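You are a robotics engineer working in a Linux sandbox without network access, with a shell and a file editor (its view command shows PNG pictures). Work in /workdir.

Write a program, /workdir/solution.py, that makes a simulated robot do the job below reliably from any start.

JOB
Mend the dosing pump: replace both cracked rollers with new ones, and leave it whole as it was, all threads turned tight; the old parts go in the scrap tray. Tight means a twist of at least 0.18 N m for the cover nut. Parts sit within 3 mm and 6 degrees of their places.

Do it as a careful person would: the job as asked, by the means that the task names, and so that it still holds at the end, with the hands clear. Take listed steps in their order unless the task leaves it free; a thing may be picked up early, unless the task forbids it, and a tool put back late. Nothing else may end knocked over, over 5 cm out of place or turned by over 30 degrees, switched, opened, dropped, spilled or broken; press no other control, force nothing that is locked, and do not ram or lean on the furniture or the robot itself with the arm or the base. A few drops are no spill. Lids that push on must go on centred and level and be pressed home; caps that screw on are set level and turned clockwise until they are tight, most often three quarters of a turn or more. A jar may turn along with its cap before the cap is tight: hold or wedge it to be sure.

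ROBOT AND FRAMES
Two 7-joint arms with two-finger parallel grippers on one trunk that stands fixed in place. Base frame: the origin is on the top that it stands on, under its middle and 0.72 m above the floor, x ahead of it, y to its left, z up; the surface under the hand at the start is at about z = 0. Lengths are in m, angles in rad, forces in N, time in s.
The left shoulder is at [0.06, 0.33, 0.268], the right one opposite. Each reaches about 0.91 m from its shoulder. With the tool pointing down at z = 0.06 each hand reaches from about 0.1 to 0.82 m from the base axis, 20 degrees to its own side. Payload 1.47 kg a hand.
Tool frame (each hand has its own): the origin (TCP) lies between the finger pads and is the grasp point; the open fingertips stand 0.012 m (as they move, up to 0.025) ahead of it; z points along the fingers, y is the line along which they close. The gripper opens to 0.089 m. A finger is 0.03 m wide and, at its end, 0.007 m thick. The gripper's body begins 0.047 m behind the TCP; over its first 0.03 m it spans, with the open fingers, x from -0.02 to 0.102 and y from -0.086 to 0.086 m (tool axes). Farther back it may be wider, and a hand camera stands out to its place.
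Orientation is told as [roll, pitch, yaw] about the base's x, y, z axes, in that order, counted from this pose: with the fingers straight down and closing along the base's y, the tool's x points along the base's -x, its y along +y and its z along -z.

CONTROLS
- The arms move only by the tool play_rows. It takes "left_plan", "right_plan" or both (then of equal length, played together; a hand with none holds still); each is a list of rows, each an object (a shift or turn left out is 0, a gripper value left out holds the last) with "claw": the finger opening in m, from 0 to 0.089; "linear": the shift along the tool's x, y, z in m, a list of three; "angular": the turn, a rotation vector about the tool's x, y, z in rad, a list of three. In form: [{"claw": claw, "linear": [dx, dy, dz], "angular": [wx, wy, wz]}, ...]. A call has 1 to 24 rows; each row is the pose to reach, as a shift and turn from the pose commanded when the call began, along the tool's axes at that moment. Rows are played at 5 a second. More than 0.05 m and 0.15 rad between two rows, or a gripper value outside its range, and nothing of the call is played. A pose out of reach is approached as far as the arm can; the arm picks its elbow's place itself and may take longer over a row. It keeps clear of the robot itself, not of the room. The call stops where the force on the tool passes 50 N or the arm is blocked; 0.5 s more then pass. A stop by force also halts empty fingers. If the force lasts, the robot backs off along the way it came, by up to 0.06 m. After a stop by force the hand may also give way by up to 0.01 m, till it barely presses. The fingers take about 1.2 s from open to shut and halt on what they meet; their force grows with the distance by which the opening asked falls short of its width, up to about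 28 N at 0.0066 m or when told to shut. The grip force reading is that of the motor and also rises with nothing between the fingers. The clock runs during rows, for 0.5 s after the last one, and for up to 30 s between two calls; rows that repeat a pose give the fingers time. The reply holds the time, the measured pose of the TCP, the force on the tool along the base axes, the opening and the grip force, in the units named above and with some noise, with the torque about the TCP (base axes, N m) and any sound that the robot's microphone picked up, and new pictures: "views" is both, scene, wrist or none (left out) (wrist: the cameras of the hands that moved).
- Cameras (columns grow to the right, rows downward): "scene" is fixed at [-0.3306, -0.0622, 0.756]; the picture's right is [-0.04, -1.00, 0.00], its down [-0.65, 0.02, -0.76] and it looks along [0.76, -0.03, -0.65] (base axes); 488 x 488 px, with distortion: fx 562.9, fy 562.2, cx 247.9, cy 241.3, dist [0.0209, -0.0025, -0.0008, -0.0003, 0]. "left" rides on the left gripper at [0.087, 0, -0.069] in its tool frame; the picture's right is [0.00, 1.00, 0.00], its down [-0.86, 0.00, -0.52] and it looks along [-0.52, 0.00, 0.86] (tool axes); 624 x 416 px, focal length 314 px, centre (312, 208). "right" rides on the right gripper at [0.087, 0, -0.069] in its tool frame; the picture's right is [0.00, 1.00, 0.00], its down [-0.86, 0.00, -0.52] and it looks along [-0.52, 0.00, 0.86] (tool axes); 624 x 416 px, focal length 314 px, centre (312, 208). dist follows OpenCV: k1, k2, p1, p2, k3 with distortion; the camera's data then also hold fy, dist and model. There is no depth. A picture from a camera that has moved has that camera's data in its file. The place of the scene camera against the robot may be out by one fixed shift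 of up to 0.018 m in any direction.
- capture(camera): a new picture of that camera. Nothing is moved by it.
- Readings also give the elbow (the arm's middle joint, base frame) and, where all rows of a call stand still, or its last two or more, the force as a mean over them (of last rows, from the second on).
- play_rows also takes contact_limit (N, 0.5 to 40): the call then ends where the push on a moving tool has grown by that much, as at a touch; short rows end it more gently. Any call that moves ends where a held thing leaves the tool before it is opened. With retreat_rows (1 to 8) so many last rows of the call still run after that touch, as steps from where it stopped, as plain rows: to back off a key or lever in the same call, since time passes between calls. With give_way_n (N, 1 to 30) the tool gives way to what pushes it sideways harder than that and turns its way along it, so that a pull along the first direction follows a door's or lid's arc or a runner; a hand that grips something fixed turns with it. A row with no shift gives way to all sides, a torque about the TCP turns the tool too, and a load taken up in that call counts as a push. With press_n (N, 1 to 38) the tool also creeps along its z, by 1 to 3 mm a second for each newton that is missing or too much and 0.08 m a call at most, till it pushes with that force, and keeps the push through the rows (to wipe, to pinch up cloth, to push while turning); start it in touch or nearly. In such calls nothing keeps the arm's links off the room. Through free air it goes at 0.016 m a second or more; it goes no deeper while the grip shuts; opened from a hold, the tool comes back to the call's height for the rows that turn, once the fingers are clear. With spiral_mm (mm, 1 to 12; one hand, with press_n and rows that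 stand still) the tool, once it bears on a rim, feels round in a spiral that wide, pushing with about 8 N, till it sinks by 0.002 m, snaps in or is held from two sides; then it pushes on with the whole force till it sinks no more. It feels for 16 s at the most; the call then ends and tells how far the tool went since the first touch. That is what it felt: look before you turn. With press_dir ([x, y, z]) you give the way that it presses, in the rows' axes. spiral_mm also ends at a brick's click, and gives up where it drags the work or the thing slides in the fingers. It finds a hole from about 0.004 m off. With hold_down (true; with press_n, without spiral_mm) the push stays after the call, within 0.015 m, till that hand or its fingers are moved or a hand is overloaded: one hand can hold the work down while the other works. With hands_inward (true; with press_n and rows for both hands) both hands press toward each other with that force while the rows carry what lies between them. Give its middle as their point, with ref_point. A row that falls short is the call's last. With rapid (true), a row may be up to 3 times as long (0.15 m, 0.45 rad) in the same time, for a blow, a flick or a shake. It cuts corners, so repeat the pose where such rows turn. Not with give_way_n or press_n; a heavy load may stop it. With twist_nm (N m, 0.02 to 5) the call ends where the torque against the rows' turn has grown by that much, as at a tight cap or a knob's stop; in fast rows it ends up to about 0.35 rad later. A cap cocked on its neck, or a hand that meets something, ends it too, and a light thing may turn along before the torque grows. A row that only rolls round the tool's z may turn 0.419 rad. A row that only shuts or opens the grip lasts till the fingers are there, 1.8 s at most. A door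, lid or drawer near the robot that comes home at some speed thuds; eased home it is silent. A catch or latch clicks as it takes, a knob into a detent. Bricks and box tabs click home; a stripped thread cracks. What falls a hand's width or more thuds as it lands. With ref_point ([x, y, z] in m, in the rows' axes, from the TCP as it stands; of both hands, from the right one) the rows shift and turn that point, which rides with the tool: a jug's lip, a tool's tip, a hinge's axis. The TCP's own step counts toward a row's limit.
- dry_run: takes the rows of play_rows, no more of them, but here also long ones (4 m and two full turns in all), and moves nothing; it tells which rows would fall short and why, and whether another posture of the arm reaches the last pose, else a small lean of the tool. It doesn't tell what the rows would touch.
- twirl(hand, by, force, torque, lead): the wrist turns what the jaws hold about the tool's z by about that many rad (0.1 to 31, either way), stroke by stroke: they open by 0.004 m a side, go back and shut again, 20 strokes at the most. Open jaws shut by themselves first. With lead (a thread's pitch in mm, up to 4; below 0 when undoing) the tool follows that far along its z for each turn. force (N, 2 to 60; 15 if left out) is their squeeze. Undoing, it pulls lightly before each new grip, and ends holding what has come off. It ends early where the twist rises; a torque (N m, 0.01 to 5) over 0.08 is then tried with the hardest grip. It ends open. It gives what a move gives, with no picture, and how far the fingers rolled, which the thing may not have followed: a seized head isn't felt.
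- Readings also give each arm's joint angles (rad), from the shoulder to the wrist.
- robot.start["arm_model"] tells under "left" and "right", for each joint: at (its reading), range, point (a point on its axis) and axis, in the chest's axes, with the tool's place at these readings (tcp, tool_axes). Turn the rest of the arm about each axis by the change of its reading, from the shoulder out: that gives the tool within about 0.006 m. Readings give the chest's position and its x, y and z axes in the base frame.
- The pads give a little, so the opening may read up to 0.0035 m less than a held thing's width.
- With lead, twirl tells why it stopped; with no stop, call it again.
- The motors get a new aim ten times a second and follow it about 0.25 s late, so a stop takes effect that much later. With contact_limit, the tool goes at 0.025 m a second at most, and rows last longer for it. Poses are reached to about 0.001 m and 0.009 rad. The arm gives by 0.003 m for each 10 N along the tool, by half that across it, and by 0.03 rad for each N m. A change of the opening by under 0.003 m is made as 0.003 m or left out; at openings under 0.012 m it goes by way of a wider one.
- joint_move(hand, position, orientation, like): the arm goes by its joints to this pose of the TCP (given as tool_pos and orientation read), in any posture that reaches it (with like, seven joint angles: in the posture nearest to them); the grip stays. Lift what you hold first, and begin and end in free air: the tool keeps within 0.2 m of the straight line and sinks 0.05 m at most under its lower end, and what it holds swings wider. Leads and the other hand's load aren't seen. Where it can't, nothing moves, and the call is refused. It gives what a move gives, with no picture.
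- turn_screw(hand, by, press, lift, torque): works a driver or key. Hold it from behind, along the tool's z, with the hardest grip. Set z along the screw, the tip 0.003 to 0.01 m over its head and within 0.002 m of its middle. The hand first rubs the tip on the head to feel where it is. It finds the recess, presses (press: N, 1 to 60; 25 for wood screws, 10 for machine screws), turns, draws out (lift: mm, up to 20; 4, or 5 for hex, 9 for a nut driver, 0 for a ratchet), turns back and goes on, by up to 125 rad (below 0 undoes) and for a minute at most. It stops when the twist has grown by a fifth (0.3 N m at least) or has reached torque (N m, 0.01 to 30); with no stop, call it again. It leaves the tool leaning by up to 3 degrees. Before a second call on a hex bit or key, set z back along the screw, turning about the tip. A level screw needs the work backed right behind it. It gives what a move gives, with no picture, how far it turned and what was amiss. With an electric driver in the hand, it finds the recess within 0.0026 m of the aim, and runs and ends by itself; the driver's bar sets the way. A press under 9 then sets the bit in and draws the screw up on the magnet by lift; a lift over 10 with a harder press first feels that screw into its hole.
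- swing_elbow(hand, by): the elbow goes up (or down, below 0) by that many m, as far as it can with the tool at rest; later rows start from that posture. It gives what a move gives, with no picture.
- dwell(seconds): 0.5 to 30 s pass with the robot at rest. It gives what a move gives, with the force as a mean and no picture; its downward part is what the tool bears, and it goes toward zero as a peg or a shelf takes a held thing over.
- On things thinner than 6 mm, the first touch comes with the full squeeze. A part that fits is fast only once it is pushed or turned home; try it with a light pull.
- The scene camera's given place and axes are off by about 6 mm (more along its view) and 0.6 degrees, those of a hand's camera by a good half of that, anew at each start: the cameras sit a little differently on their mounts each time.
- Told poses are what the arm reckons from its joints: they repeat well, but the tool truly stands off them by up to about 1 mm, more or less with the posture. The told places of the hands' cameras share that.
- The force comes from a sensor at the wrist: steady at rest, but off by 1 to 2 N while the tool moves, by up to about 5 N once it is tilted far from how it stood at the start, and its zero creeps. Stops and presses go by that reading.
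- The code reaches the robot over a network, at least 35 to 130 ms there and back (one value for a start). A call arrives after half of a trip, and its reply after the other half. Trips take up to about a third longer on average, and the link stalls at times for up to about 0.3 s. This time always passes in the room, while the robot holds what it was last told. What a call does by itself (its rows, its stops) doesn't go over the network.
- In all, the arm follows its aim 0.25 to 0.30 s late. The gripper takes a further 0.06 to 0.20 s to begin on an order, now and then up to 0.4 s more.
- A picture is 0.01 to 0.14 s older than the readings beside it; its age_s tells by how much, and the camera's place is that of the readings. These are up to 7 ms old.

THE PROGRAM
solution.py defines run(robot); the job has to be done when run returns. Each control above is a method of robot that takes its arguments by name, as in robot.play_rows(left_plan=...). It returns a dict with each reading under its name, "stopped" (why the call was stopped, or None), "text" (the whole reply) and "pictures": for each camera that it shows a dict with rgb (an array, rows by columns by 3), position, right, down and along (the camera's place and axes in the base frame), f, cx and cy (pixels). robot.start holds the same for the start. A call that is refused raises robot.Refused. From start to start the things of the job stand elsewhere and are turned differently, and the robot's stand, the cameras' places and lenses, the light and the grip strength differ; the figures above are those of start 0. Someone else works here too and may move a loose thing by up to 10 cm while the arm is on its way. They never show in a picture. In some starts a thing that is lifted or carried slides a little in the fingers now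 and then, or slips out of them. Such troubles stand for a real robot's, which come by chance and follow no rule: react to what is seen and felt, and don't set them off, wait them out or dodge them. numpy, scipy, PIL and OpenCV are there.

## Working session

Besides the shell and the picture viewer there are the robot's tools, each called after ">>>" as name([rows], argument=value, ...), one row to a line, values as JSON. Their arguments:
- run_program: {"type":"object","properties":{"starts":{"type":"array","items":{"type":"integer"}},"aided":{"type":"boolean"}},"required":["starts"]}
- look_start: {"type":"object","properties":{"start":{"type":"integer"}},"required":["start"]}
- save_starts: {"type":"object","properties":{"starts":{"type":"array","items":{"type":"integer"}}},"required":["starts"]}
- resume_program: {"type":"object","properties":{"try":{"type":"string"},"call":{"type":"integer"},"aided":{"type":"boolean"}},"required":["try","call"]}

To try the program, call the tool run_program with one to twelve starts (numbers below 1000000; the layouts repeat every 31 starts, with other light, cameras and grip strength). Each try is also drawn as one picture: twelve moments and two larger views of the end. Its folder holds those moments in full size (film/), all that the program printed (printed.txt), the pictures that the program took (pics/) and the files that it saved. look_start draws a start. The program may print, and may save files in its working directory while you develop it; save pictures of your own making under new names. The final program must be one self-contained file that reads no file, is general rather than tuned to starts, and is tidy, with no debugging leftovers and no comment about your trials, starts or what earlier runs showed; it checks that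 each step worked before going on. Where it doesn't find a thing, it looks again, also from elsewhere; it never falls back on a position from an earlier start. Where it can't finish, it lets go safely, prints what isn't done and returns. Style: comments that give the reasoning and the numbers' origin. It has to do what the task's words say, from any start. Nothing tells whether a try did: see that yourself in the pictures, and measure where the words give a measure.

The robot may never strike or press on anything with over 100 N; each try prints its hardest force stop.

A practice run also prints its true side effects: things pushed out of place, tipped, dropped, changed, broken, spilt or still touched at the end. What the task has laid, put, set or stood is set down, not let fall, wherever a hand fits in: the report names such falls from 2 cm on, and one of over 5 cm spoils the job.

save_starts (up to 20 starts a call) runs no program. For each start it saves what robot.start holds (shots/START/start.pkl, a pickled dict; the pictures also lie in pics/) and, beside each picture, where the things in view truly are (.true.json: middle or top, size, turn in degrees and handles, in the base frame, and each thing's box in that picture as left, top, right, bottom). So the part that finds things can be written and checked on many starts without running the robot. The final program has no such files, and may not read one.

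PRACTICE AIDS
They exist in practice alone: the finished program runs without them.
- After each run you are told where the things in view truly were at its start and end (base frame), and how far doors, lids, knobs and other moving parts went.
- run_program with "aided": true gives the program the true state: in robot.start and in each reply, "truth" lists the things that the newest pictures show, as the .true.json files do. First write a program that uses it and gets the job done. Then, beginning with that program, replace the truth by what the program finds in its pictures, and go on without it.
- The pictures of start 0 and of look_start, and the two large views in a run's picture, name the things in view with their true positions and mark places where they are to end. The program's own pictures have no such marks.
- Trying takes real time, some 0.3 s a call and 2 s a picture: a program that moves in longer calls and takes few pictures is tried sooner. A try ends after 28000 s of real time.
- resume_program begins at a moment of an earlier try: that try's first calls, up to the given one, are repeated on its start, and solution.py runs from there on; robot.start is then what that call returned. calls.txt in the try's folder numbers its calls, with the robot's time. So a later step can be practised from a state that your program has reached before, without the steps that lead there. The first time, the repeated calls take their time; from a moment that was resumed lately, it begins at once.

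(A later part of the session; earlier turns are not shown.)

>>> run_program(starts=[235,238,243,247,238,221,228,246,218,222,226,233], aided=true)

```text
start 235: the program ran to its end; ended at 719 s after 398 calls; force stops 0; side effects: none; picture: runs/028_start235/film.png
truly, at the start (base frame, m): pump tube middle [0.26, -0.15, 0.063], turned -90.0 degrees; roller middle [0.312, -0.269, 0.015], turned -169.0 degrees; rotor bar middle [0.272, -0.15, 0.082], turned -90.0 degrees; pump cover middle [0.262, -0.15, 0.088], turned -90.0 degrees; rotor cap middle [0.272, -0.15, 0.094], turned -90.0 degrees; cover nut middle [0.262, -0.088, 0.118], turned -90.0 degrees; cover nut middle [0.262, -0.212, 0.118], turned -90.0 degrees; cracked roller middle [0.272, -0.171, 0.065], turned -90.0 degrees; scrap top [0.255, 0.24, 0.007], turned -90.0 degrees; leaflet middle [0.559, 0.033, 0.133], turned -82.0 degrees; scrap screen middle [0.348, -0.442, 0.017], turned 1.0 degrees; rinse arm middle [0.257, -0.565, 0.014], turned -90.0 degrees; scrap screen middle [0.35, -0.603, 0.017], turned -1.0 degrees; wash arm middle [0.193, -0.56, 0.016], turned -90.0 degrees
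truly, at the end (base frame, m): pump tube middle [0.26, -0.15, 0.063], turned -90.0 degrees; roller middle [0.272, -0.17, 0.065], turned 31.0 degrees; roller middle [0.272, -0.129, 0.065], turned 86.0 degrees; rotor bar middle [0.272, -0.15, 0.082], turned -90.0 degrees; pump cover middle [0.262, -0.149, 0.088], turned -90.0 degrees; rotor cap middle [0.272, -0.15, 0.094], turned -80.0 degrees; cover nut middle [0.262, -0.088, 0.118], turned 166.0 degrees; cover nut middle [0.262, -0.212, 0.118], turned -66.0 degrees; cracked roller middle [0.278, 0.242, 0.019], turned -30.0 degrees; cracked roller middle [0.277, 0.212, 0.019], turned -89.0 degrees; scrap top [0.255, 0.24, 0.007], turned -90.0 degrees; scrap screen middle [0.348, -0.442, 0.017], turned 1.0 degrees; scrap screen middle [0.35, -0.603, 0.017], turned -1.0 degrees; leaflet middle [0.559, 0.033, 0.133], turned -82.0 degrees; rinse arm middle [0.257, -0.565, 0.014], turned -90.0 degrees; wash arm middle [0.193, -0.56, 0.016], turned -90.0 degrees
The pump is mended.
calls 398 dry 54 robot 719 s wall 431 s

start 238: the program ran to its end; ended at 1665 s after 1000 calls; force stops 0; side effects: cw rinse arm was pushed out of place; picture: runs/028_start238/film.png
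truly, at the start (base frame, m): pump tube middle [0.16, -0.15, 0.063], turned -90.0 degrees; roller middle [0.076, -0.254, 0.015], turned -103.0 degrees; roller middle [0.19, 0.07, 0.015], turned -36.0 degrees; rotor bar middle [0.172, -0.15, 0.082], turned -90.0 degrees; pump cover middle [0.162, -0.15, 0.088], turned -90.0 degrees; rotor cap middle [0.172, -0.15, 0.094], turned -90.0 degrees; cover nut middle [0.162, -0.088, 0.118], turned -90.0 degrees; cover nut middle [0.162, -0.212, 0.118], turned -90.0 degrees; scrap top [0.142, 0.184, 0.007], turned 72.0 degrees; leaflet middle [0.495, -0.02, 0.133], turned -100.0 degrees; scrap screen middle [0.248, -0.442, 0.017], turned 1.0 degrees; scrap screen middle [0.25, -0.603, 0.017], turned -1.0 degrees; scrap tray middle [0.142, 0.184, 0.018], turned 72.0 degrees
truly, at the end (base frame, m): pump tube middle [0.16, -0.15, 0.063], turned -90.0 degrees; roller middle [0.076, -0.254, 0.015], turned -103.0 degrees; roller middle [0.172, -0.13, 0.065], turned -55.0 degrees; rotor bar middle [0.285, -0.011, 0.008], turned -75.0 degrees; pump cover middle [0.325, 0.435, 0.037], turned 0.0 degrees; rotor cap middle [0.22, -0.021, 0.01], turned -80.0 degrees; cover nut middle [0.157, 0.011, 0.012], turned -24.0 degrees; cracked roller middle [0.16, 0.179, 0.019], turned -120.0 degrees; cracked roller middle [0.15, 0.15, 0.019], turned -120.0 degrees; scrap top [0.142, 0.184, 0.007], turned 72.0 degrees; rinse arm middle [0.218, 0.041, 0.017], turned 53.0 degrees; scrap tray middle [0.142, 0.184, 0.018], turned 72.0 degrees; leaflet middle [0.504, -0.022, 0.133], turned -97.0 degrees
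Trying again: the fingers cannot get at the new roller
Trying again: the fingers cannot get at the new roller
Trying again: the new roller slipped out of the fingers
GUARD ABORT
calls 1002 dry 373 robot 1665 s wall 1132 s

start 243: the program ran to its end; ended at 715 s after 379 calls; force stops 0; side effects: none; picture: runs/028_start243/film.png
truly, at the start (base frame, m): pump tube middle [0.26, -0.15, 0.063], turned -90.0 degrees; roller middle [0.156, 0.103, 0.013], turned 169.0 degrees; roller middle [0.226, -0.003, 0.015], turned -15.0 degrees; rotor bar middle [0.272, -0.15, 0.082], turned -90.0 degrees; pump cover middle [0.262, -0.15, 0.088], turned -90.0 degrees; rotor cap middle [0.272, -0.15, 0.094], turned -90.0 degrees; cover nut middle [0.262, -0.088, 0.118], turned -90.0 degrees; cover nut middle [0.262, -0.212, 0.118], turned -90.0 degrees; cracked roller middle [0.272, -0.129, 0.065], turned -90.0 degrees; cracked roller middle [0.272, -0.171, 0.065], turned -90.0 degrees; scrap top [0.255, 0.24, 0.007], turned -90.0 degrees; leaflet middle [0.592, -0.051, 0.133], turned -101.0 degrees; scrap screen middle [0.348, -0.442, 0.017], turned 1.0 degrees
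truly, at the end (base frame, m): pump tube middle [0.26, -0.15, 0.063], turned -90.0 degrees; roller middle [0.272, -0.171, 0.065], turned 146.0 degrees; roller middle [0.272, -0.13, 0.065], turned -75.0 degrees; rotor bar middle [0.272, -0.15, 0.082], turned -90.0 degrees; pump cover middle [0.262, -0.15, 0.088], turned -91.0 degrees; rotor cap middle [0.272, -0.15, 0.094], turned -82.0 degrees; cover nut middle [0.262, -0.088, 0.118], turned 166.0 degrees; cover nut middle [0.262, -0.212, 0.118], turned -1.0 degrees; cracked roller middle [0.275, 0.241, 0.019], turned -30.0 degrees; cracked roller middle [0.274, 0.211, 0.019], turned -90.0 degrees; scrap top [0.255, 0.24, 0.007], turned -90.0 degrees; scrap screen middle [0.348, -0.442, 0.017], turned 1.0 degrees; leaflet middle [0.592, -0.051, 0.133], turned -101.0 degrees; scrap screen middle [0.35, -0.603, 0.017], turned -1.0 degrees; rinse arm middle [0.257, -0.565, 0.014], turned -90.0 degrees; wash arm middle [0.193, -0.56, 0.016], turned -90.0 degrees
The pump is mended.
calls 379 dry 46 robot 715 s wall 434 s

start 247: the program ran to its end; ended at 646 s after 372 calls; force stops 0; side effects: none; picture: runs/028_start247/film.png
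truly, at the start (base frame, m): pump tube middle [0.21, -0.2, 0.063], turned -90.0 degrees; roller middle [0.33, -0.123, 0.015], turned -36.0 degrees; roller middle [0.205, 0.024, 0.015], turned 162.0 degrees; rotor bar middle [0.222, -0.2, 0.082], turned -90.0 degrees; pump cover middle [0.212, -0.2, 0.088], turned -90.0 degrees; rotor cap middle [0.222, -0.2, 0.094], turned -90.0 degrees; cover nut middle [0.212, -0.138, 0.118], turned -90.0 degrees; cover nut middle [0.212, -0.262, 0.118], turned -90.0 degrees; cracked roller middle [0.222, -0.179, 0.065], turned -90.0 degrees; cracked roller middle [0.222, -0.221, 0.065], turned -90.0 degrees; scrap top [0.131, 0.142, 0.007], turned -55.0 degrees; scrap screen middle [0.298, -0.492, 0.017], turned 1.0 degrees; leaflet middle [0.559, -0.079, 0.133], turned -91.0 degrees; scrap screen middle [0.3, -0.653, 0.017], turned -1.0 degrees
truly, at the end (base frame, m): pump tube middle [0.21, -0.2, 0.063], turned -90.0 degrees; roller middle [0.222, -0.22, 0.065], turned -105.0 degrees; roller middle [0.222, -0.179, 0.065], turned 73.0 degrees; rotor bar middle [0.222, -0.2, 0.082], turned -90.0 degrees; pump cover middle [0.212, -0.2, 0.088], turned -90.0 degrees; rotor cap middle [0.222, -0.2, 0.094], turned -90.0 degrees; cover nut middle [0.212, -0.138, 0.118], turned -89.0 degrees; cover nut middle [0.212, -0.262, 0.118], turned 73.0 degrees; cracked roller middle [0.149, 0.117, 0.019], turned -60.0 degrees; cracked roller middle [0.114, 0.129, 0.019], turned -30.0 degrees; scrap top [0.131, 0.142, 0.007], turned -55.0 degrees; scrap screen middle [0.298, -0.492, 0.017], turned 1.0 degrees; scrap screen middle [0.3, -0.653, 0.017], turned -1.0 degrees; leaflet middle [0.559, -0.079, 0.133], turned -91.0 degrees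; rinse arm middle [0.207, -0.615, 0.014], turned -90.0 degrees; wash arm middle [0.143, -0.61, 0.016], turned -90.0 degrees
The pump is mended.
calls 372 dry 44 robot 646 s wall 397 s

start 221: the program ran to its end; ended at 777 s after 440 calls; force stops 0; side effects: none; picture: runs/028_start221/film.png
truly, at the start (base frame, m): pump tube middle [0.26, -0.15, 0.063], turned -90.0 degrees; roller middle [0.268, -0.286, 0.014], turned -110.0 degrees; roller middle [0.08, -0.035, 0.012], turned 158.0 degrees; rotor bar middle [0.272, -0.15, 0.082], turned -90.0 degrees; pump cover middle [0.262, -0.15, 0.088], turned -90.0 degrees; rotor cap middle [0.272, -0.15, 0.094], turned -90.0 degrees; cover nut middle [0.262, -0.088, 0.118], turned -90.0 degrees; cover nut middle [0.262, -0.212, 0.118], turned -90.0 degrees; cracked roller middle [0.272, -0.129, 0.065], turned -90.0 degrees; cracked roller middle [0.272, -0.171, 0.065], turned -90.0 degrees; scrap top [0.255, 0.24, 0.007], turned -90.0 degrees; leaflet middle [0.588, -0.045, 0.133], turned -101.0 degrees; scrap screen middle [0.348, -0.442, 0.017], turned 1.0 degrees; scrap tray middle [0.255, 0.24, 0.018], turned -90.0 degrees
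truly, at the end (base frame, m): pump tube middle [0.26, -0.15, 0.063], turned -90.0 degrees; roller middle [0.272, -0.171, 0.065], turned 105.0 degrees; roller middle [0.272, -0.129, 0.065], turned 136.0 degrees; rotor bar middle [0.272, -0.15, 0.082], turned -90.0 degrees; pump cover middle [0.262, -0.151, 0.088], turned -90.0 degrees; rotor cap middle [0.272, -0.15, 0.094], turned -81.0 degrees; cover nut middle [0.262, -0.088, 0.118], turned 159.0 degrees; cover nut middle [0.262, -0.212, 0.118], turned 143.0 degrees; cracked roller middle [0.275, 0.239, 0.019], turned -29.0 degrees; cracked roller middle [0.275, 0.209, 0.019], turned -73.0 degrees; scrap top [0.255, 0.24, 0.007], turned -90.0 degrees; scrap screen middle [0.348, -0.442, 0.017], turned 1.0 degrees; leaflet middle [0.588, -0.045, 0.133], turned -101.0 degrees; scrap screen middle [0.35, -0.603, 0.017], turned -1.0 degrees; rinse arm middle [0.257, -0.565, 0.014], turned -90.0 degrees; wash arm middle [0.193, -0.56, 0.016], turned -90.0 degrees
Trying again: the nut slipped out of the fingers
The pump is mended.
calls 440 dry 62 robot 777 s wall 475 s

start 228: the program ran to its end; ended at 914 s after 383 calls; force stops 0; side effects: none; picture: runs/028_start228/film.png
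truly, at the start (base frame, m): pump tube middle [0.26, -0.25, 0.063], turned -90.0 degrees; roller middle [0.333, -0.108, 0.015], turned 141.0 degrees; roller middle [0.377, -0.197, 0.015], turned -63.0 degrees; rotor bar middle [0.272, -0.25, 0.082], turned -90.0 degrees; pump cover middle [0.262, -0.25, 0.088], turned -90.0 degrees; rotor cap middle [0.272, -0.25, 0.094], turned -90.0 degrees; cover nut middle [0.262, -0.188, 0.118], turned -90.0 degrees; cover nut middle [0.262, -0.312, 0.118], turned -90.0 degrees; cracked roller middle [0.272, -0.229, 0.065], turned -90.0 degrees; cracked roller middle [0.272, -0.271, 0.065], turned -90.0 degrees; scrap top [0.162, -0.064, 0.007], turned 90.0 degrees; leaflet middle [0.544, -0.031, 0.133], turned -87.0 degrees; scrap screen middle [0.348, -0.542, 0.017], turned 1.0 degrees
truly, at the end (base frame, m): pump tube middle [0.26, -0.25, 0.063], turned -90.0 degrees; roller middle [0.333, -0.108, 0.015], turned 141.0 degrees; roller middle [0.431, -0.125, 0.014], turned -63.0 degrees; rotor bar middle [0.096, -0.181, 0.005], turned 0.0 degrees; pump cover middle [0.276, 0.11, 0.04], turned -45.0 degrees; rotor cap middle [0.346, -0.001, 0.01], turned -40.0 degrees; cover nut middle [0.289, -0.066, 0.012], turned 148.0 degrees; cover nut middle [0.145, 0.054, 0.009], turned 172.0 degrees; cracked roller middle [0.16, -0.064, 0.019], turned -90.0 degrees; cracked roller middle [0.162, -0.094, 0.019], turned -90.0 degrees; scrap top [0.162, -0.064, 0.007], turned 91.0 degrees; pump barrel middle [0.375, 0.56, 0.049], turned -90.0 degrees; spring middle [0.3, 0.555, 0.028], turned -90.0 degrees; spring middle [0.235, 0.56, 0.028], turned -90.0 degrees; scrap screen middle [0.348, -0.542, 0.017], turned 1.0 degrees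; pump lid middle [0.35, 0.675, 0.019], turned -94.0 degrees
Trying again: the fingers cannot get at the new roller
Trying again: the fingers cannot get at the new roller
Trying again: the fingers cannot get at the new roller
Trying again: the fingers cannot get at the new roller
Stopped: the fingers cannot get at the new roller
Not done: fit new roller, fit new roller, fit rotor bar, fit rotor cap, fit cover, fit nut, fit nut
calls 383 dry 96 robot 914 s wall 724 s

start 246: the program ran to its end; ended at 789 s after 477 calls; force stops 0; side effects: none; picture: runs/028_start246/film.png
truly, at the start (base frame, m): pump tube middle [0.16, -0.15, 0.063], turned -90.0 degrees; roller middle [0.057, -0.056, 0.012], turned -180.0 degrees; roller middle [0.011, 0.109, 0.012], turned -95.0 degrees; rotor bar middle [0.172, -0.15, 0.082], turned -90.0 degrees; pump cover middle [0.162, -0.15, 0.088], turned -90.0 degrees; cover nut middle [0.162, -0.088, 0.118], turned -90.0 degrees; cover nut middle [0.162, -0.212, 0.118], turned -90.0 degrees; scrap top [0.145, 0.169, 0.007], turned -52.0 degrees; leaflet middle [0.49, 0.017, 0.133], turned -97.0 degrees; scrap screen middle [0.248, -0.442, 0.017], turned 1.0 degrees; scrap screen middle [0.25, -0.603, 0.017], turned -1.0 degrees
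truly, at the end (base frame, m): pump tube middle [0.16, -0.15, 0.063], turned -90.0 degrees; roller middle [0.172, -0.129, 0.065], turned -42.0 degrees; roller middle [0.172, -0.171, 0.065], turned -145.0 degrees; rotor bar middle [0.172, -0.15, 0.082], turned -90.0 degrees; pump cover middle [0.162, -0.151, 0.088], turned -90.0 degrees; rotor cap middle [0.172, -0.15, 0.094], turned -95.0 degrees; cover nut middle [0.162, -0.088, 0.118], turned -81.0 degrees; cover nut middle [0.162, -0.212, 0.118], turned 180.0 degrees; cracked roller middle [0.145, 0.131, 0.019], turned -61.0 degrees; cracked roller middle [0.18, 0.159, 0.019], turned -60.0 degrees; scrap top [0.145, 0.169, 0.007], turned -52.0 degrees; scrap screen middle [0.248, -0.442, 0.017], turned 1.0 degrees; scrap screen middle [0.25, -0.603, 0.017], turned -1.0 degrees; leaflet middle [0.49, 0.017, 0.133], turned -97.0 degrees; rinse arm middle [0.157, -0.565, 0.014], turned -90.0 degrees; wash arm middle [0.093, -0.56, 0.016], turned -90.0 degrees
Trying again: the nut slipped out of the fingers
Trying again: the rotor cap slipped out of the fingers
The pump is mended.
calls 477 dry 65 robot 789 s wall 499 s

start 218: the program ran to its end; ended at 863 s after 485 calls; force stops 0; side effects: none; picture: runs/028_start218/film.png
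truly, at the start (base frame, m): pump tube middle [0.16, -0.1, 0.063], turned -90.0 degrees; roller middle [0.003, -0.145, 0.012], turned -178.0 degrees; roller middle [0.285, -0.092, 0.015], turned 172.0 degrees; rotor bar middle [0.172, -0.1, 0.082], turned -90.0 degrees; pump cover middle [0.162, -0.1, 0.088], turned -90.0 degrees; cover nut middle [0.162, -0.038, 0.118], turned -90.0 degrees; cover nut middle [0.162, -0.162, 0.118], turned -90.0 degrees; scrap top [0.087, 0.162, 0.007], turned -54.0 degrees; leaflet middle [0.502, 0.056, 0.133], turned -94.0 degrees; scrap screen middle [0.248, -0.392, 0.017], turned 1.0 degrees; scrap screen middle [0.25, -0.553, 0.017], turned -1.0 degrees
truly, at the end (base frame, m): pump tube middle [0.16, -0.1, 0.063], turned -90.0 degrees; roller middle [0.307, -0.115, 0.012], turned 24.0 degrees; roller middle [0.412, -0.221, 0.012], turned 26.0 degrees; rotor bar middle [0.35, -0.205, 0.005], turned -90.0 degrees; pump cover middle [0.28, 0.106, 0.04], turned -105.0 degrees; rotor cap middle [0.151, 0.05, 0.01], turned -20.0 degrees; cover nut middle [0.291, -0.195, 0.012], turned 29.0 degrees; cover nut middle [0.306, -0.038, 0.012], turned 118.0 degrees; cracked roller middle [0.09, 0.126, 0.019], turned -59.0 degrees; cracked roller middle [0.091, 0.162, 0.019], turned -90.0 degrees; scrap top [0.087, 0.162, 0.007], turned -54.0 degrees; scrap screen middle [0.248, -0.392, 0.017], turned 1.0 degrees; leaflet middle [0.502, 0.056, 0.133], turned -94.0 degrees; scrap screen middle [0.25, -0.553, 0.017], turned -1.0 degrees; rinse arm middle [0.157, -0.515, 0.014], turned -90.0 degrees
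Trying again: the fingers closed to 0.0 mm, which is not the new roller
The left arm could not be put quite out of the way.
Trying again: it found no way there; nothing moved
The left arm could not be put quite out of the way.
Trying again: it found no way there; nothing moved
Trying again: the new roller is not to be seen
Stopped: the new roller is not to be seen
Not done: fit new roller, fit new roller, fit rotor bar, fit rotor cap, fit cover, fit nut, fit nut
The hand could not be taken clear: the right arm has no way there
calls 485 dry 212 robot 863 s wall 850 s

start 222: the program ran to its end; ended at 780 s after 438 calls; force stops 0; side effects: none; picture: runs/028_start222/film.png
truly, at the start (base frame, m): pump tube middle [0.361, -0.276, 0.063], turned -45.0 degrees; roller middle [0.287, -0.137, 0.015], turned -172.0 degrees; roller middle [0.251, -0.206, 0.015], turned 178.0 degrees; rotor bar middle [0.369, -0.267, 0.082], turned -45.0 degrees; pump cover middle [0.362, -0.274, 0.088], turned -45.0 degrees; rotor cap middle [0.369, -0.267, 0.094], turned -45.0 degrees; cover nut middle [0.318, -0.231, 0.118], turned -45.0 degrees; cover nut middle [0.406, -0.318, 0.118], turned -45.0 degrees; cracked roller middle [0.355, -0.253, 0.065], turned -45.0 degrees; cracked roller middle [0.384, -0.282, 0.065], turned -45.0 degrees; scrap top [0.116, -0.163, 0.007], turned 16.0 degrees; leaflet middle [0.464, 0.0, 0.133], turned -47.0 degrees
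truly, at the end (base frame, m): pump tube middle [0.361, -0.276, 0.063], turned -45.0 degrees; roller middle [0.354, -0.253, 0.065], turned 103.0 degrees; roller middle [0.384, -0.281, 0.065], turned -178.0 degrees; rotor bar middle [0.369, -0.267, 0.082], turned -45.0 degrees; pump cover middle [0.363, -0.274, 0.088], turned -45.0 degrees; rotor cap middle [0.369, -0.267, 0.094], turned -45.0 degrees; cover nut middle [0.318, -0.231, 0.118], turned 31.0 degrees; cover nut middle [0.406, -0.318, 0.118], turned -134.0 degrees; cracked roller middle [0.109, -0.142, 0.019], turned 150.0 degrees; cracked roller middle [0.137, -0.133, 0.019], turned 30.0 degrees; scrap top [0.116, -0.163, 0.007], turned 16.0 degrees; scrap screen middle [0.629, -0.42, 0.017], turned 46.0 degrees; leaflet middle [0.464, 0.0, 0.133], turned -47.0 degrees; scrap tray middle [0.116, -0.163, 0.018], turned 16.0 degrees; rinse arm middle [0.652, -0.571, 0.014], turned -45.0 degrees; wash arm middle [0.603, -0.613, 0.016], turned -45.0 degrees
Trying again: the right arm cannot get to [ 0.109 -0.142  0.038]
The pump is mended.
calls 438 dry 63 robot 780 s wall 492 s

start 226: the program ran to its end; ended at 748 s after 397 calls; force stops 0; side effects: none; picture: runs/028_start226/film.png
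truly, at the start (base frame, m): pump tube middle [0.361, -0.276, 0.063], turned -45.0 degrees; roller middle [0.29, -0.094, 0.015], turned -43.0 degrees; roller middle [0.36, -0.106, 0.015], turned 179.0 degrees; rotor bar middle [0.369, -0.267, 0.082], turned -45.0 degrees; pump cover middle [0.362, -0.274, 0.088], turned -45.0 degrees; rotor cap middle [0.369, -0.267, 0.094], turned -45.0 degrees; cover nut middle [0.318, -0.231, 0.118], turned -45.0 degrees; cover nut middle [0.406, -0.318, 0.118], turned -45.0 degrees; cracked roller middle [0.355, -0.253, 0.065], turned -45.0 degrees; cracked roller middle [0.384, -0.282, 0.065], turned -45.0 degrees; scrap top [0.087, -0.098, 0.007], turned 141.0 degrees; leaflet middle [0.511, -0.031, 0.133], turned -51.0 degrees; scrap tray middle [0.087, -0.098, 0.018], turned 141.0 degrees; scrap screen middle [0.629, -0.42, 0.017], turned 46.0 degrees
truly, at the end (base frame, m): pump tube middle [0.361, -0.276, 0.063], turned -45.0 degrees; roller middle [0.354, -0.253, 0.065], turned -139.0 degrees; roller middle [0.383, -0.282, 0.065], turned -35.0 degrees; rotor bar middle [0.369, -0.267, 0.082], turned -45.0 degrees; pump cover middle [0.362, -0.274, 0.088], turned -44.0 degrees; rotor cap middle [0.369, -0.267, 0.094], turned 26.0 degrees; cover nut middle [0.318, -0.231, 0.118], turned 16.0 degrees; cover nut middle [0.406, -0.318, 0.118], turned -164.0 degrees; cracked roller middle [0.085, -0.098, 0.019], turned 0.0 degrees; cracked roller middle [0.123, -0.098, 0.019], turned -31.0 degrees; scrap top [0.087, -0.098, 0.007], turned 141.0 degrees; leaflet middle [0.511, -0.031, 0.133], turned -51.0 degrees; scrap screen middle [0.629, -0.42, 0.017], turned 46.0 degrees; rinse arm middle [0.652, -0.571, 0.014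], turned -45.0 degrees; wash arm middle [0.603, -0.613, 0.016], turned -45.0 degrees
The pump is mended.
calls 397 dry 48 robot 748 s wall 460 s

start 233: the program ran to its end; ended at 728 s after 426 calls; force stops 0; side effects: none; picture: runs/028_start233/film.png
truly, at the start (base frame, m): pump tube middle [0.361, -0.276, 0.063], turned -45.0 degrees; roller middle [0.227, -0.293, 0.012], turned 173.0 degrees; roller middle [0.293, -0.161, 0.015], turned 130.0 degrees; rotor bar middle [0.369, -0.267, 0.082], turned -45.0 degrees; pump cover middle [0.362, -0.274, 0.088], turned -45.0 degrees; rotor cap middle [0.369, -0.267, 0.094], turned -45.0 degrees; cover nut middle [0.318, -0.231, 0.118], turned -45.0 degrees; cover nut middle [0.406, -0.318, 0.118], turned -45.0 degrees; cracked roller middle [0.355, -0.253, 0.065], turned -45.0 degrees; cracked roller middle [0.384, -0.282, 0.065], turned -45.0 degrees; scrap top [0.163, -0.05, 0.007], turned 101.0 degrees; leaflet middle [0.426, 0.03, 0.133], turned -44.0 degrees; scrap tray middle [0.163, -0.05, 0.018], turned 101.0 degrees
truly, at the end (base frame, m): pump tube middle [0.361, -0.276, 0.063], turned -45.0 degrees; roller middle [0.384, -0.281, 0.065], turned 118.0 degrees; roller middle [0.355, -0.253, 0.065], turned 123.0 degrees; rotor bar middle [0.37, -0.267, 0.082], turned -45.0 degrees; pump cover middle [0.362, -0.275, 0.088], turned -45.0 degrees; rotor cap middle [0.369, -0.267, 0.094], turned -45.0 degrees; cover nut middle [0.318, -0.231, 0.118], turned 5.0 degrees; cover nut middle [0.406, -0.318, 0.118], turned 171.0 degrees; cracked roller middle [0.129, -0.06, 0.019], turned 30.0 degrees; cracked roller middle [0.158, -0.02, 0.019], turned 89.0 degrees; scrap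 top [0.163, -0.05, 0.007], turned 101.0 degrees; scrap screen middle [0.629, -0.42, 0.017], turned 46.0 degrees; leaflet middle [0.426, 0.03, 0.133], turned -44.0 degrees; rinse arm middle [0.652, -0.571, 0.014], turned -45.0 degrees; wash arm middle [0.603, -0.613, 0.016], turned -45.0 degrees
The pump is mended.
calls 426 dry 49 robot 728 s wall 451 s
```

```bash
cd /workdir && grep -n -v "pic {" runs/028_start228/log.txt | awk -F: '$1>0' | grep -n "pick_up" | head -3; awk '/pick_up new roller/{f=1} f' runs/028_start228/log.txt | grep -v "pic {" | cut -c1-230 | head -70
```

```text
105:112:[162 324s] pick_up new roller
[162 324s] pick_up new roller
[162 324s]   ranked 115 of 468 2.4 s
[164 332s]   approach -> ([377.0, -196.0, 40.0], -170, 0.0, 0.0, 'room', [20.0, 4.0, 40.0], 'q', [1.2, 0.6, -0.2, 1.6, 0.1, 0.9, 1.1])
[165 332s]   recognise -> (True, [377.6, -195.8, 27.0], 'err [0.6, 1.2, -0.0] tilt 0 dyaw -27')
[167 335s]   lower -> (-0.6, 'F', [-0.7, 0.3, -0.3])
[168 335s]   seen shows [-2.5, -0.1, 0.0] 0.07 err [-53.4, -70.8, -2.0] tilt 15 dyaw -27
[169 336s]   ranked 115 of 468 2.5 s
[171 341s]   approach -> ([378.0, -196.0, 39.0], -160, 0.0, 0.0, 'room', [15.0, 4.0, 40.0], 'q', [1.2, 0.7, -0.3, 1.6, 0.2, 0.9, 1.3])
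[172 341s]   seen recognise [-2.1, 2.9, 0.0] 0.02 err [-53.4, -70.8, -2.0] tilt 15 dyaw -27
[172 341s]   recognise -> (False, [377.6, -195.8, 27.0], 'err [-53.4, -70.8, -2.0] tilt 15 dyaw -27')
[172 341s] search new roller
[175 350s]   approach -> ([418.0, -132.0, 300.0], 0, 0.45, 0.0, 'room', [40.0, 40.0, 40.0], 'q', [0.7, 0.9, 0.2, 0.6, 0.2, 2.0, -2.2])
[176 350s]   suspects -> [([430.0, -124.0, 23.0], (1.39)), ([437.0, -123.0, -18.0], (1.39)), ([199.0, 132.0, 86.0], (1.19)), ([251.0, -140.0, 187.0], (0.9))]
[176 350s]   ranked 57 of 72 0.1 s
[178 362s]   approach -> ([413.0, -124.0, 179.0], 0, 0, 0.0, 'room', [40.0, 38.0, 40.0], 'q', [0.8, 0.4, 0.1, 1.7, -0.0, 1.1, -2.2])
[179 362s]   ranked 22 of 22 0.0 s
[181 366s]   approach -> ([427.0, -142.0, 179.0], 80, 0, 0.0, 'room', [40.0, 24.0, 40.0], 'q', [1.0, 0.5, -0.1, 1.6, 0.1, 1.1, -0.9])
[182 366s]   ranked 14 of 14 0.0 s
[185 373s]   approach -> ([433.0, -107.0, 179.0], -100, 0, 0.0, 'room', [40.0, 24.0, 40.0], 'q', [1.4, 0.5, -0.6, 1.7, 0.3, 1.1, 2.1])
[186 373s]   examine -> (3, [431.0, -124.0, 14.0], 'tilt', 15, 'merit', (1.42), 'err [0.0, 1.5, -15.2] tilt 15 dyaw -27')
[186 373s]   search -> ('astray', [434.1, -123.5, 25.5])
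[186 373s] gather new roller
[186 373s]   ranked 0 of 1343 9.4 s
[186 373s]   ranked 0 of 1343 9.4 s
[186 373s]  FAIL gather the fingers cannot get at the new roller
[186 373s] fetch new roller
[186 373s] park
[187 398s]   park -> ('left', [328.3, 598.7, 430.2], [0.826, -0.782, -0.906, 1.686, -0.635, 1.929, 2.691])
[188 402s]    joint_move [-0.756, -0.272, -0.024, 1.74, -0.005, 1.676, 0.007]
[188 402s] search new roller
[189 402s]   dry 15 t: row 10, 11 (row 10: the arm is stretched; short by 0.011 m and 0.087 rad; another posture of the arm reaches the last pose)
[190 402s]   dry 18 t: row 14, 15 (row 14: the arm is stretched; short by 0.012 m and 0.105 rad; another posture of the arm reaches the last pose)
[191 402s]   dry 23 t: row 20, 21 (row 20: the arm is stretched; short by 0.019 m and 0.0 rad; another posture of the arm reaches the last pose)
[192 402s]   dry 22 t: row 19, 20 (row 19: the arm is stretched; short by 0.011 m and 0.035 rad; another posture of the arm reaches the last pose)
[195 413s]   approach -> ([524.0, -123.0, 300.0], -29, 0.45, 0.0, 'room', [40.0, -39.0, 40.0], 'q', [0.1, 0.4, 0.2, 1.3, 0.2, 1.7, -2.3])
[196 413s]   suspects -> [([435.0, -127.0, 24.0], (1.58)), ([434.0, -127.0, 23.0], (1.57)), ([281.0, -161.0, 21.0], (1.1)), ([267.0, -288.0, 98.0], (1.14))]
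[196 413s]   ranked 62 of 72 0.1 s
[198 424s]   approach -> ([418.0, -121.0, 180.0], -20, 0, 0.0, 'room', [40.0, 33.0, 40.0], 'q', [0.2, -0.1, 0.3, 2.3, 0.0, 0.9, -2.3])
[199 424s]   ranked 22 of 22 0.0 s
[201 428s]   approach -> ([438.0, -110.0, 180.0], -100, 0, 0.0, 'room', [40.0, 21.0, 40.0], 'q', [0.2, -0.1, 0.3, 2.2, 0.0, 1.0, -0.9])
[202 428s]   ranked 14 of 14 0.0 s
[205 434s]   approach -> ([431.0, -144.0, 180.0], 80, 0, 0.0, 'room', [40.0, 25.0, 40.0], 'q', [-0.0, -0.1, 0.5, 2.3, 0.1, 0.9, 2.1])
[206 434s]   examine -> (3, [432.0, -125.0, 20.0], 'tilt', 14, 'merit', (1.14), 'err [1.1, -0.0, -9.4] tilt 15 dyaw -27')
[206 434s]   ranked 55 of 72 0.1 s
[208 439s]   approach -> ([298.0, -167.0, 178.0], 160, 0, 0.0, 'room', [33.0, 40.0, 40.0], 'q', [0.3, -0.6, 0.3, 2.7, 0.2, 1.0, 0.8])
[209 439s]   ranked 17 of 22 0.0 s
[211 443s]   approach -> ([276.0, -171.0, 115.0], -120, 0, 0.0, 'room', [8.0, 40.0, 40.0], 'q', [0.7, -0.5, -0.0, 2.9, -0.0, 0.8, -0.4])
[212 443s]   ranked 12 of 14 0.0 s
[214 447s]   approach -> ([268.0, -149.0, 178.0], -40, 0, 0.0, 'room', [32.0, 40.0, 40.0], 'q', [1.0, -0.7, -0.3, 2.8, -0.2, 1.0, -1.6])
[215 447s]   examine -> (3, [274.0, -158.0, 13.0], 'tilt', 69, 'merit', (0.93), 'err [-59.0, -49.9, -13.9] tilt 0 dyaw -51')
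[215 447s]   ranked 64 of 72 0.1 s
[217 451s]   approach -> ([276.0, -296.0, 192.0], -40, 0, 0.0, 'room', [40.0, 40.0, 40.0], 'q', [0.7, -1.1, -0.5, 2.8, -0.4, 1.3, -1.9])
[218 451s]   ranked 22 of 22 0.0 s
[220 456s]   approach -> ([283.0, -282.0, 255.0], -160, 0, 0.0, 'room', [40.0, 40.0, 40.0], 'q', [0.2, -0.9, 0.0, 2.7, 0.0, 1.4, -0.2])
[221 456s]   ranked 10 of 10 0.0 s
[223 461s]   approach -> ([273.0, -278.0, 192.0], 60, 0, 0.0, 'room', [40.0, 40.0, 40.0], 'q', [-0.5, -1.1, 0.6, 2.8, 0.6, 1.4, 1.8])
[224 461s]   examine -> (3, [243.0, -313.0, 68.0], 'tilt', 66, 'merit', (0.71), 'err [-90.2, -205.3, 40.9] tilt 0 dyaw -51')
[224 461s]   search -> ('astray', [434.9, -124.6, 30.4])
[224 461s] gather new roller
[224 461s]   ranked 0 of 1375 8.4 s
[224 461s]   ranked 0 of 1375 8.4 s
[224 461s]  FAIL gather the fingers cannot get at the new roller
[224 461s] park
[226 487s]    joint_move [2.112, 0.279, -2.95, 1.74, 0.056, 1.677, -0.051]
[226 487s]   park -> ('right', [328.6, -598.3, 429.8], [2.112, 0.279, -2.95, 1.74, 0.056, 1.677, -0.051])
[226 487s]  FAIL fetch the fingers cannot get at the new roller
Trying again: the fingers cannot get at the new roller
[226 487s] gather new roller
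[226 487s]   ranked 0 of 1375 8.7 s
[227 498s]    swing_elbow [-0.552, -0.279, -0.182, 1.738, -0.052, 1.677, 2.121]
```

View /workdir/runs/028_start228/film.png

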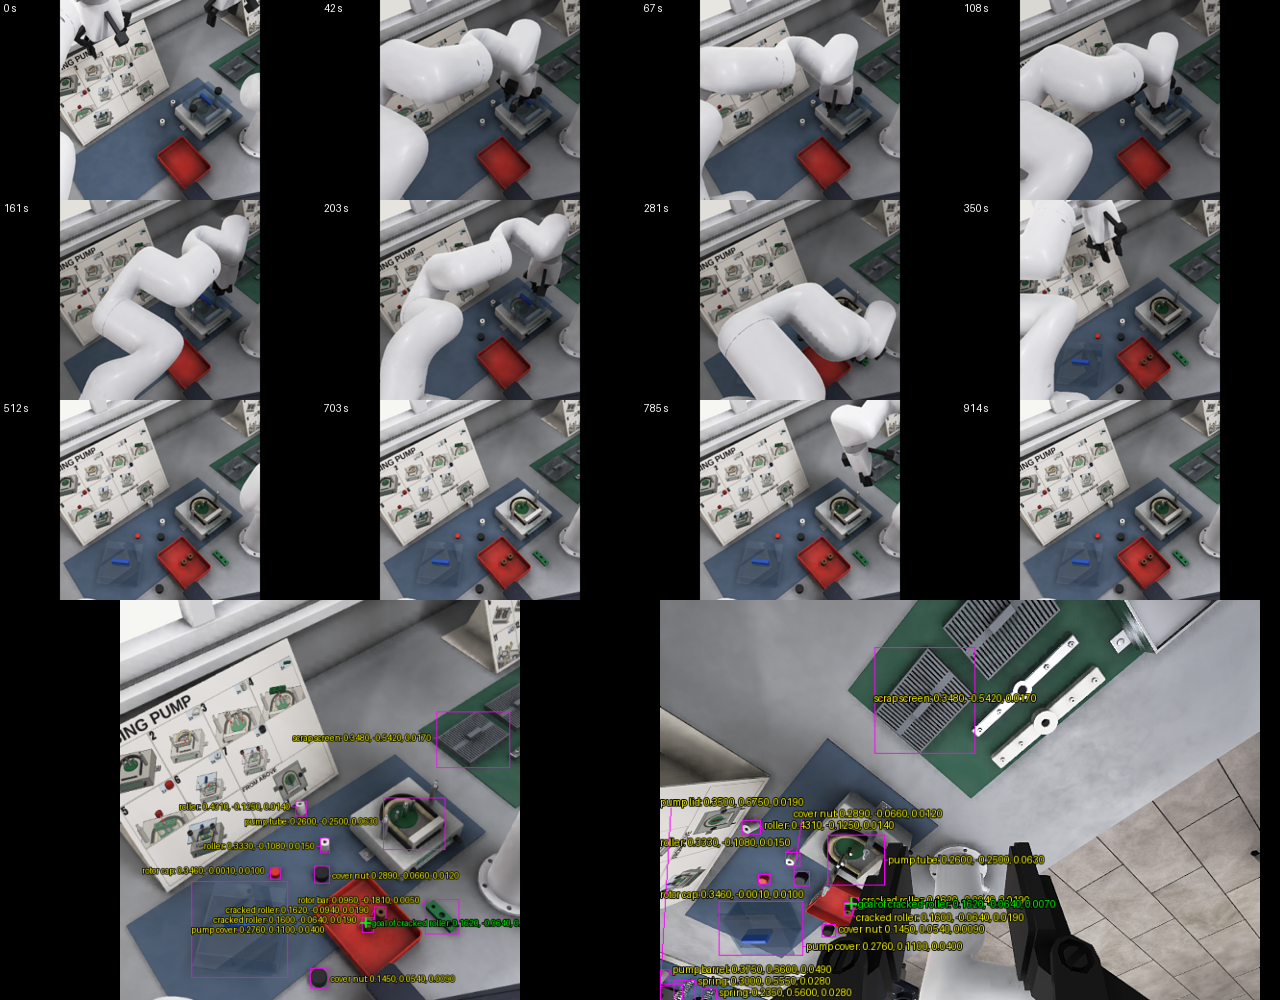

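```bash
cd /workdir && grep -n "survey ->" runs/028_start218/log.txt | cut -c1-400; awk '/pick_up new roller/{f=1} f' runs/028_start218/log.txt | grep -v "pic {" | cut -c1-200 | awk '/ dry /{n++; if(n>3) next} !/ dry /{n=0} 1' | head -90
```

```text
20:[20 35s]   survey -> [([90.0, 163.0, 33.0], 'err [3.1, 0.8, 0.0] tilt 0 dyaw 0'), ([7.0, -143.0, 24.0], 'err [4.1, 1.9, 0.0] tilt 0 dyaw 88'), ([288.0, -92.0, 27.0], 'err [3.0, -0.1, 0.0] tilt 0 dyaw -82')]
[161 330s] pick_up new roller
[161 330s]   ranked 214 of 468 2.4 s
[162 334s]    swing_elbow [2.021, -1.4, -0.92, 3.15, -0.922, 1.398, 0.454]
[163 334s]   dry 12 : row 6, 7, 8, 9, 10, 11, 12 (row 6: the arm would meet the robot's body; short by 0.042 m and 0.017 rad; another posture of the arm reaches the last pose)
[164 334s]   dry 12 : row 6, 7, 8, 9, 10, 11, 12 (row 6: the arm would meet the robot's body; short by 0.041 m and 0.052 rad; another posture of the arm reaches the last pose)
[165 334s]   dry 12 : row 6, 7, 8, 9, 10, 11, 12 (row 6: the arm would meet the robot's body; short by 0.041 m and 0.07 rad; another posture of the arm reaches the last pose)
[202 334s]   ranked 216 of 468 2.4 s
[203 343s]    swing_elbow [1.965, -1.346, -0.862, 3.161, -0.864, 1.335, 0.405]
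[203 343s]    swing_elbow {'hand': 'left', 'by': 0.15} None ['left hand out of reach, approached as far as the arm can: row 1'] p [90.5, 162.3, 88.0] F [0.0, -0.2, -0.3] w 0.0307
[204 343s]   dry 12 : row 6, 7, 8, 9, 10, 11, 12 (row 6: the arm would meet the robot's body; short by 0.042 m and 0.017 rad; another posture of the arm reaches the last pose)
[205 343s]   dry 12 : row 6, 7, 8, 9, 10, 11, 12 (row 6: the arm would meet the robot's body; short by 0.041 m and 0.052 rad; another posture of the arm reaches the last pose)
[206 343s]   dry 12 : row 6, 7, 8, 9, 10, 11, 12 (row 6: the arm would meet the robot's body; short by 0.041 m and 0.07 rad; another posture of the arm reaches the last pose)
[243 343s]  FAIL pick_up the left arm has no way there
[243 343s] fetch new roller
[243 343s] park
[244 350s]    swing_elbow [1.965, -1.346, -0.862, 3.159, -0.864, 1.335, 0.405]
[244 350s]    swing_elbow {'hand': 'left', 'by': 0.15} None ['left hand out of reach, approached as far as the arm can: row 1'] p [90.5, 162.2, 88.1] F [0.0, -0.1, -0.2] w 0.0307
[246 357s]   park -> ('left', [329.0, 598.9, 429.4], [1.365, -1.243, -0.679, 1.606, -1.04, 2.384, 1.412])
[247 361s]    joint_move [-0.756, -0.272, -0.028, 1.738, -0.003, 1.676, 0.007]
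[247 361s] search new roller
[250 371s]   approach -> ([248.0, -123.0, 300.0], 0, 0.45, 0.0, 'room', [40.0, 40.0, 40.0], 'q', [0.6, -0.4, 0.0, 2.2, 0.3, 1.7, -2.6])
[251 371s]   suspects -> [([155.0, -487.0, 18.0], (1.42)), ([159.0, -421.0, 52.0], (1.27)), ([90.0, -480.0, 15.0], (1.17)), ([116.0, -349.0, 112.0], (1.01))]
[251 371s]   ranked 56 of 72 0.1 s
[253 385s]   approach -> ([129.0, -533.0, 167.0], -120, 0.45, 0.0, 'room', [40.0, 38.0, 40.0], 'q', [-0.5, -0.9, -1.0, 2.7, -0.3, 1.4, -2.0])
[254 385s]   ranked 0 of 0 0.0 s
[255 387s]    swing_elbow [-1.159, -0.555, -0.328, 2.7, 0.11, 1.328, -2.503]
[255 387s]    swing_elbow {'hand': 'right', 'by': 0.15} None ['right hand out of reach, approached as far as the arm can: row 1'] p [129.0, -532.5, 167.7] F [0.8, -0.6, -0.4] w 0.0403
[255 387s]   examine -> (2, [156.0, -486.0, 22.0], 'tilt', 74, 'merit', (1.13), 'err [152.8, -341.2, -1.8] tilt 0 dyaw 88')
[255 387s]   ranked 18 of 72 0.1 s
[257 390s]   approach -> ([149.0, -472.0, 201.0], -100, 0.45, 0.0, 'room', [40.0, 40.0, 40.0], 'q', [-1.0, -0.8, -0.2, 2.7, 0.1, 1.5, -2.6])
[258 390s]   ranked 0 of 0 0.0 s
[258 390s]   examine -> (2, [155.0, -450.0, 17.0], 'tilt', 72, 'merit', (1.05), 'err [151.9, -305.1, -6.7] tilt 0 dyaw 88')
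[258 390s]   ranked 34 of 72 0.1 s
[260 394s]   approach -> ([50.0, -513.0, 94.0], -140, 0.45, 0.0, 'room', [40.0, 40.0, 40.0], 'q', [-1.4, -0.5, -0.6, 2.9, -0.0, 1.1, -2.5])
[261 394s]   ranked 0 of 0 0.0 s
[261 394s]   examine -> (2, [92.0, -480.0, 23.0], 'tilt', 86, 'merit', (0.98), 'err [89.3, -334.6, -0.8] tilt 0 dyaw 88')
[261 394s]   search -> ('astray', [155.9, -497.7, 25.6])
[261 394s] gather new roller
[261 394s]   ranked 6 of 296 1.7 s
[263 402s]   approach -> ([149.0, -491.0, 49.0], 101, (-0.39), (-0.27), 'room', [40.0, -20.0, 40.0], 'q', [-1.8, -0.4, 0.4, 2.8, 0.4, 1.1, -0.3])
[264 405s]   lower -> (-0.2, 'F', [1.3, -1.0, -0.7])
[267 409s]  FAIL gather the fingers closed to 0.0 mm, which is not the new roller
[267 409s] park
[269 418s]    joint_move [2.108, 0.276, -2.943, 1.737, 0.052, 1.679, -0.051]
[269 418s]   park -> ('right', [329.2, -598.7, 429.8], [2.108, 0.276, -2.943, 1.737, 0.052, 1.679, -0.051])
[269 418s]  FAIL fetch the fingers closed to 0.0 mm, which is not the new roller
Trying again: the fingers closed to 0.0 mm, which is not the new roller
[269 418s] search new roller
[272 430s]   approach -> ([197.0, -281.0, 300.0], 0, 0.45, 0.0, 'room', [40.0, 40.0, 16.0], 'q', [1.2, 0.8, -0.1, 0.7, 0.5, 1.8, -1.9])
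[273 430s]   suspects -> [([106.0, -655.0, 8.0], (1.54)), ([288.0, -662.0, 1.0], (1.58)), ([157.0, -553.0, 54.0], (1.33)), ([158.0, -595.0, 12.0], (1.3))]
[273 430s]   ranked 0 of 72 0.1 s
[273 430s]   ranked 0 of 72 0.2 s
[273 430s]   ranked 0 of 72 0.1 s
[275 444s]   approach -> ([186.0, -285.0, 300.0], 0, 0.45, 0.0, 'room', [40.0, 40.0, 5.0], 'q', [1.2, 0.8, -0.1, 0.7, 0.5, 1.8, -1.9])
[276 444s]   suspects -> [([107.0, -653.0, 10.0], (1.71)), ([289.0, -665.0, -2.0], (1.53)), ([157.0, -471.0, 46.0], (1.25)), ([158.0, -589.0, 19.0], (1.3))]
[276 444s]   ranked 4 of 72 0.1 s
[278 459s]   approach -> ([183.0, -426.0, 195.0], 60, 0.45, 0.0, 'room', [40.0, 21.0, 20.0], 'q', [1.5, 0.9, -0.3, 0.9, 0.6, 1.1, -1.0])
[279 459s]   ranked 0 of 0 0.0 s
[279 459s]   examine -> (2, [157.0, -486.0, 20.0], 'tilt', 70, 'merit', (1.03), 'err [154.1, -341.4, -4.4] tilt 0 dyaw 88')
[279 459s]   ranked 0 of 72 0.1 s
[279 459s]   ranked 52 of 72 0.2 s
[280 459s]   dry 15 : row 3, 4, 5, 6, 7, 8, 9, 10, 11, 12, 13, 14, 15 (row 3: the arm would meet the other arm; short by 0.031 m and 0.157 rad; another posture of the arm reaches the l
[281 459s]   dry 15 : row 3, 4, 5, 6, 7, 8, 9, 10, 11, 12, 13, 14, 15 (row 3: the arm would meet the other arm; short by 0.033 m and 0.052 rad; another posture of the arm reaches the l
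[282 459s]   dry 14 : row 3, 4, 5, 6, 7, 8, 9, 10, 11, 12, 13, 14 (row 3: the arm would meet the other arm; short by 0.038 m and 0.157 rad; another posture of the arm reaches the last 
[319 459s]   search -> ('astray', [157.0, -497.7, 21.6])
[319 459s] gather new roller
[319 459s]   ranked 0 of 192 1.0 s
[319 459s]   ranked 0 of 192 1.0 s
[319 459s]  FAIL gather the fingers cannot get at the new roller
[319 459s] fetch new roller
[319 459s] park
[320 471s]    play_rows {} None ['left hand out of reach, approached as far as the arm can: row 1 (row 1: the arm would meet the other arm; short by 0.024 m and 0.035 rad)'] p [181.0, -412.4, 210.3] F
[321 472s]    play_rows {} None ['left hand out of reach, approached as far as the arm can: row 1 (row 1: the arm would meet the other arm; short by 0.042 m and 0.052 rad)'] p [181.0, -412.4, 210.3] F
[322 473s]    play_rows {} None ['left hand out of reach, approached as far as the arm can: row 1 (row 1: the arm would meet the other arm; short by 0.042 m and 0.052 rad)'] p [181.0, -412.4, 210.3] F
[323 474s]    play_rows {} None ['left hand out of reach, approached as far as the arm can: row 1 (row 1: the arm would meet the other arm; short by 0.042 m and 0.052 rad)'] p [181.0, -412.4, 210.3] F
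The left arm could not be put quite out of the way.
[323 474s]   park -> ('left', [181.0, -412.4, 210.3], [1.485, 0.867, -0.302, 0.953, 0.593, 1.096, -0.99])
[324 474s] REFUSED joint_move it found no way there; nothing moved
Trying again: it found no way there; nothing moved
[324 474s] gather new roller
[324 474s]   ranked 0 of 192 1.0 s
[325 476s]    swing_elbow [2.105, 0.276, -2.941, 1.737, 0.052, 1.679, -0.052]
[325 476s]    swing_elbow {'hand': 'right', 'by': 0.15} None ['right hand out of reach, approached as far as the arm can: row 1'] p [329.1, -598.8, 429.8] F [0.6, -0.2, 0.0] w 0.0301
[325 476s]   ranked 6 of 192 1.0 s
[326 478s]    swing_elbow [2.105, 0.276, -2.941, 1.737, 0.052, 1.679, -0.052]
[326 478s]    swing_elbow {'hand': 'right', 'by': 0.15} None ['right hand out of reach, approached as far as the arm can: row 1'] p [329.1, -598.8, 429.8] F [0.4, -0.2, 0.1] w 0.0301
[327 478s]   dry 15 t: row 5, 6, 7, 8, 9, 10, 11, 12, 13, 14, 15 (row 5: the arm would meet the other arm; short by 0.04 m and 0.175 rad; another posture of the arm reaches the last po
[328 478s]   dry 15 t: row 5, 6, 7, 8, 9, 10, 11, 12, 13, 14, 15 (row 5: the arm would meet the other arm; short by 0.033 m and 0.14 rad; another posture of the arm reaches the last po
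[329 478s]   dry 21 t: row 6, 7, 8, 9, 10, 11, 12, 13, 14, 15, 16, 17, 18, 19, 20, 21 (row 6: the arm would meet the other arm; short by 0.007 m and 0.087 rad; another posture of the a
[332 478s]  FAIL gather the fingers cannot get at the new roller
```

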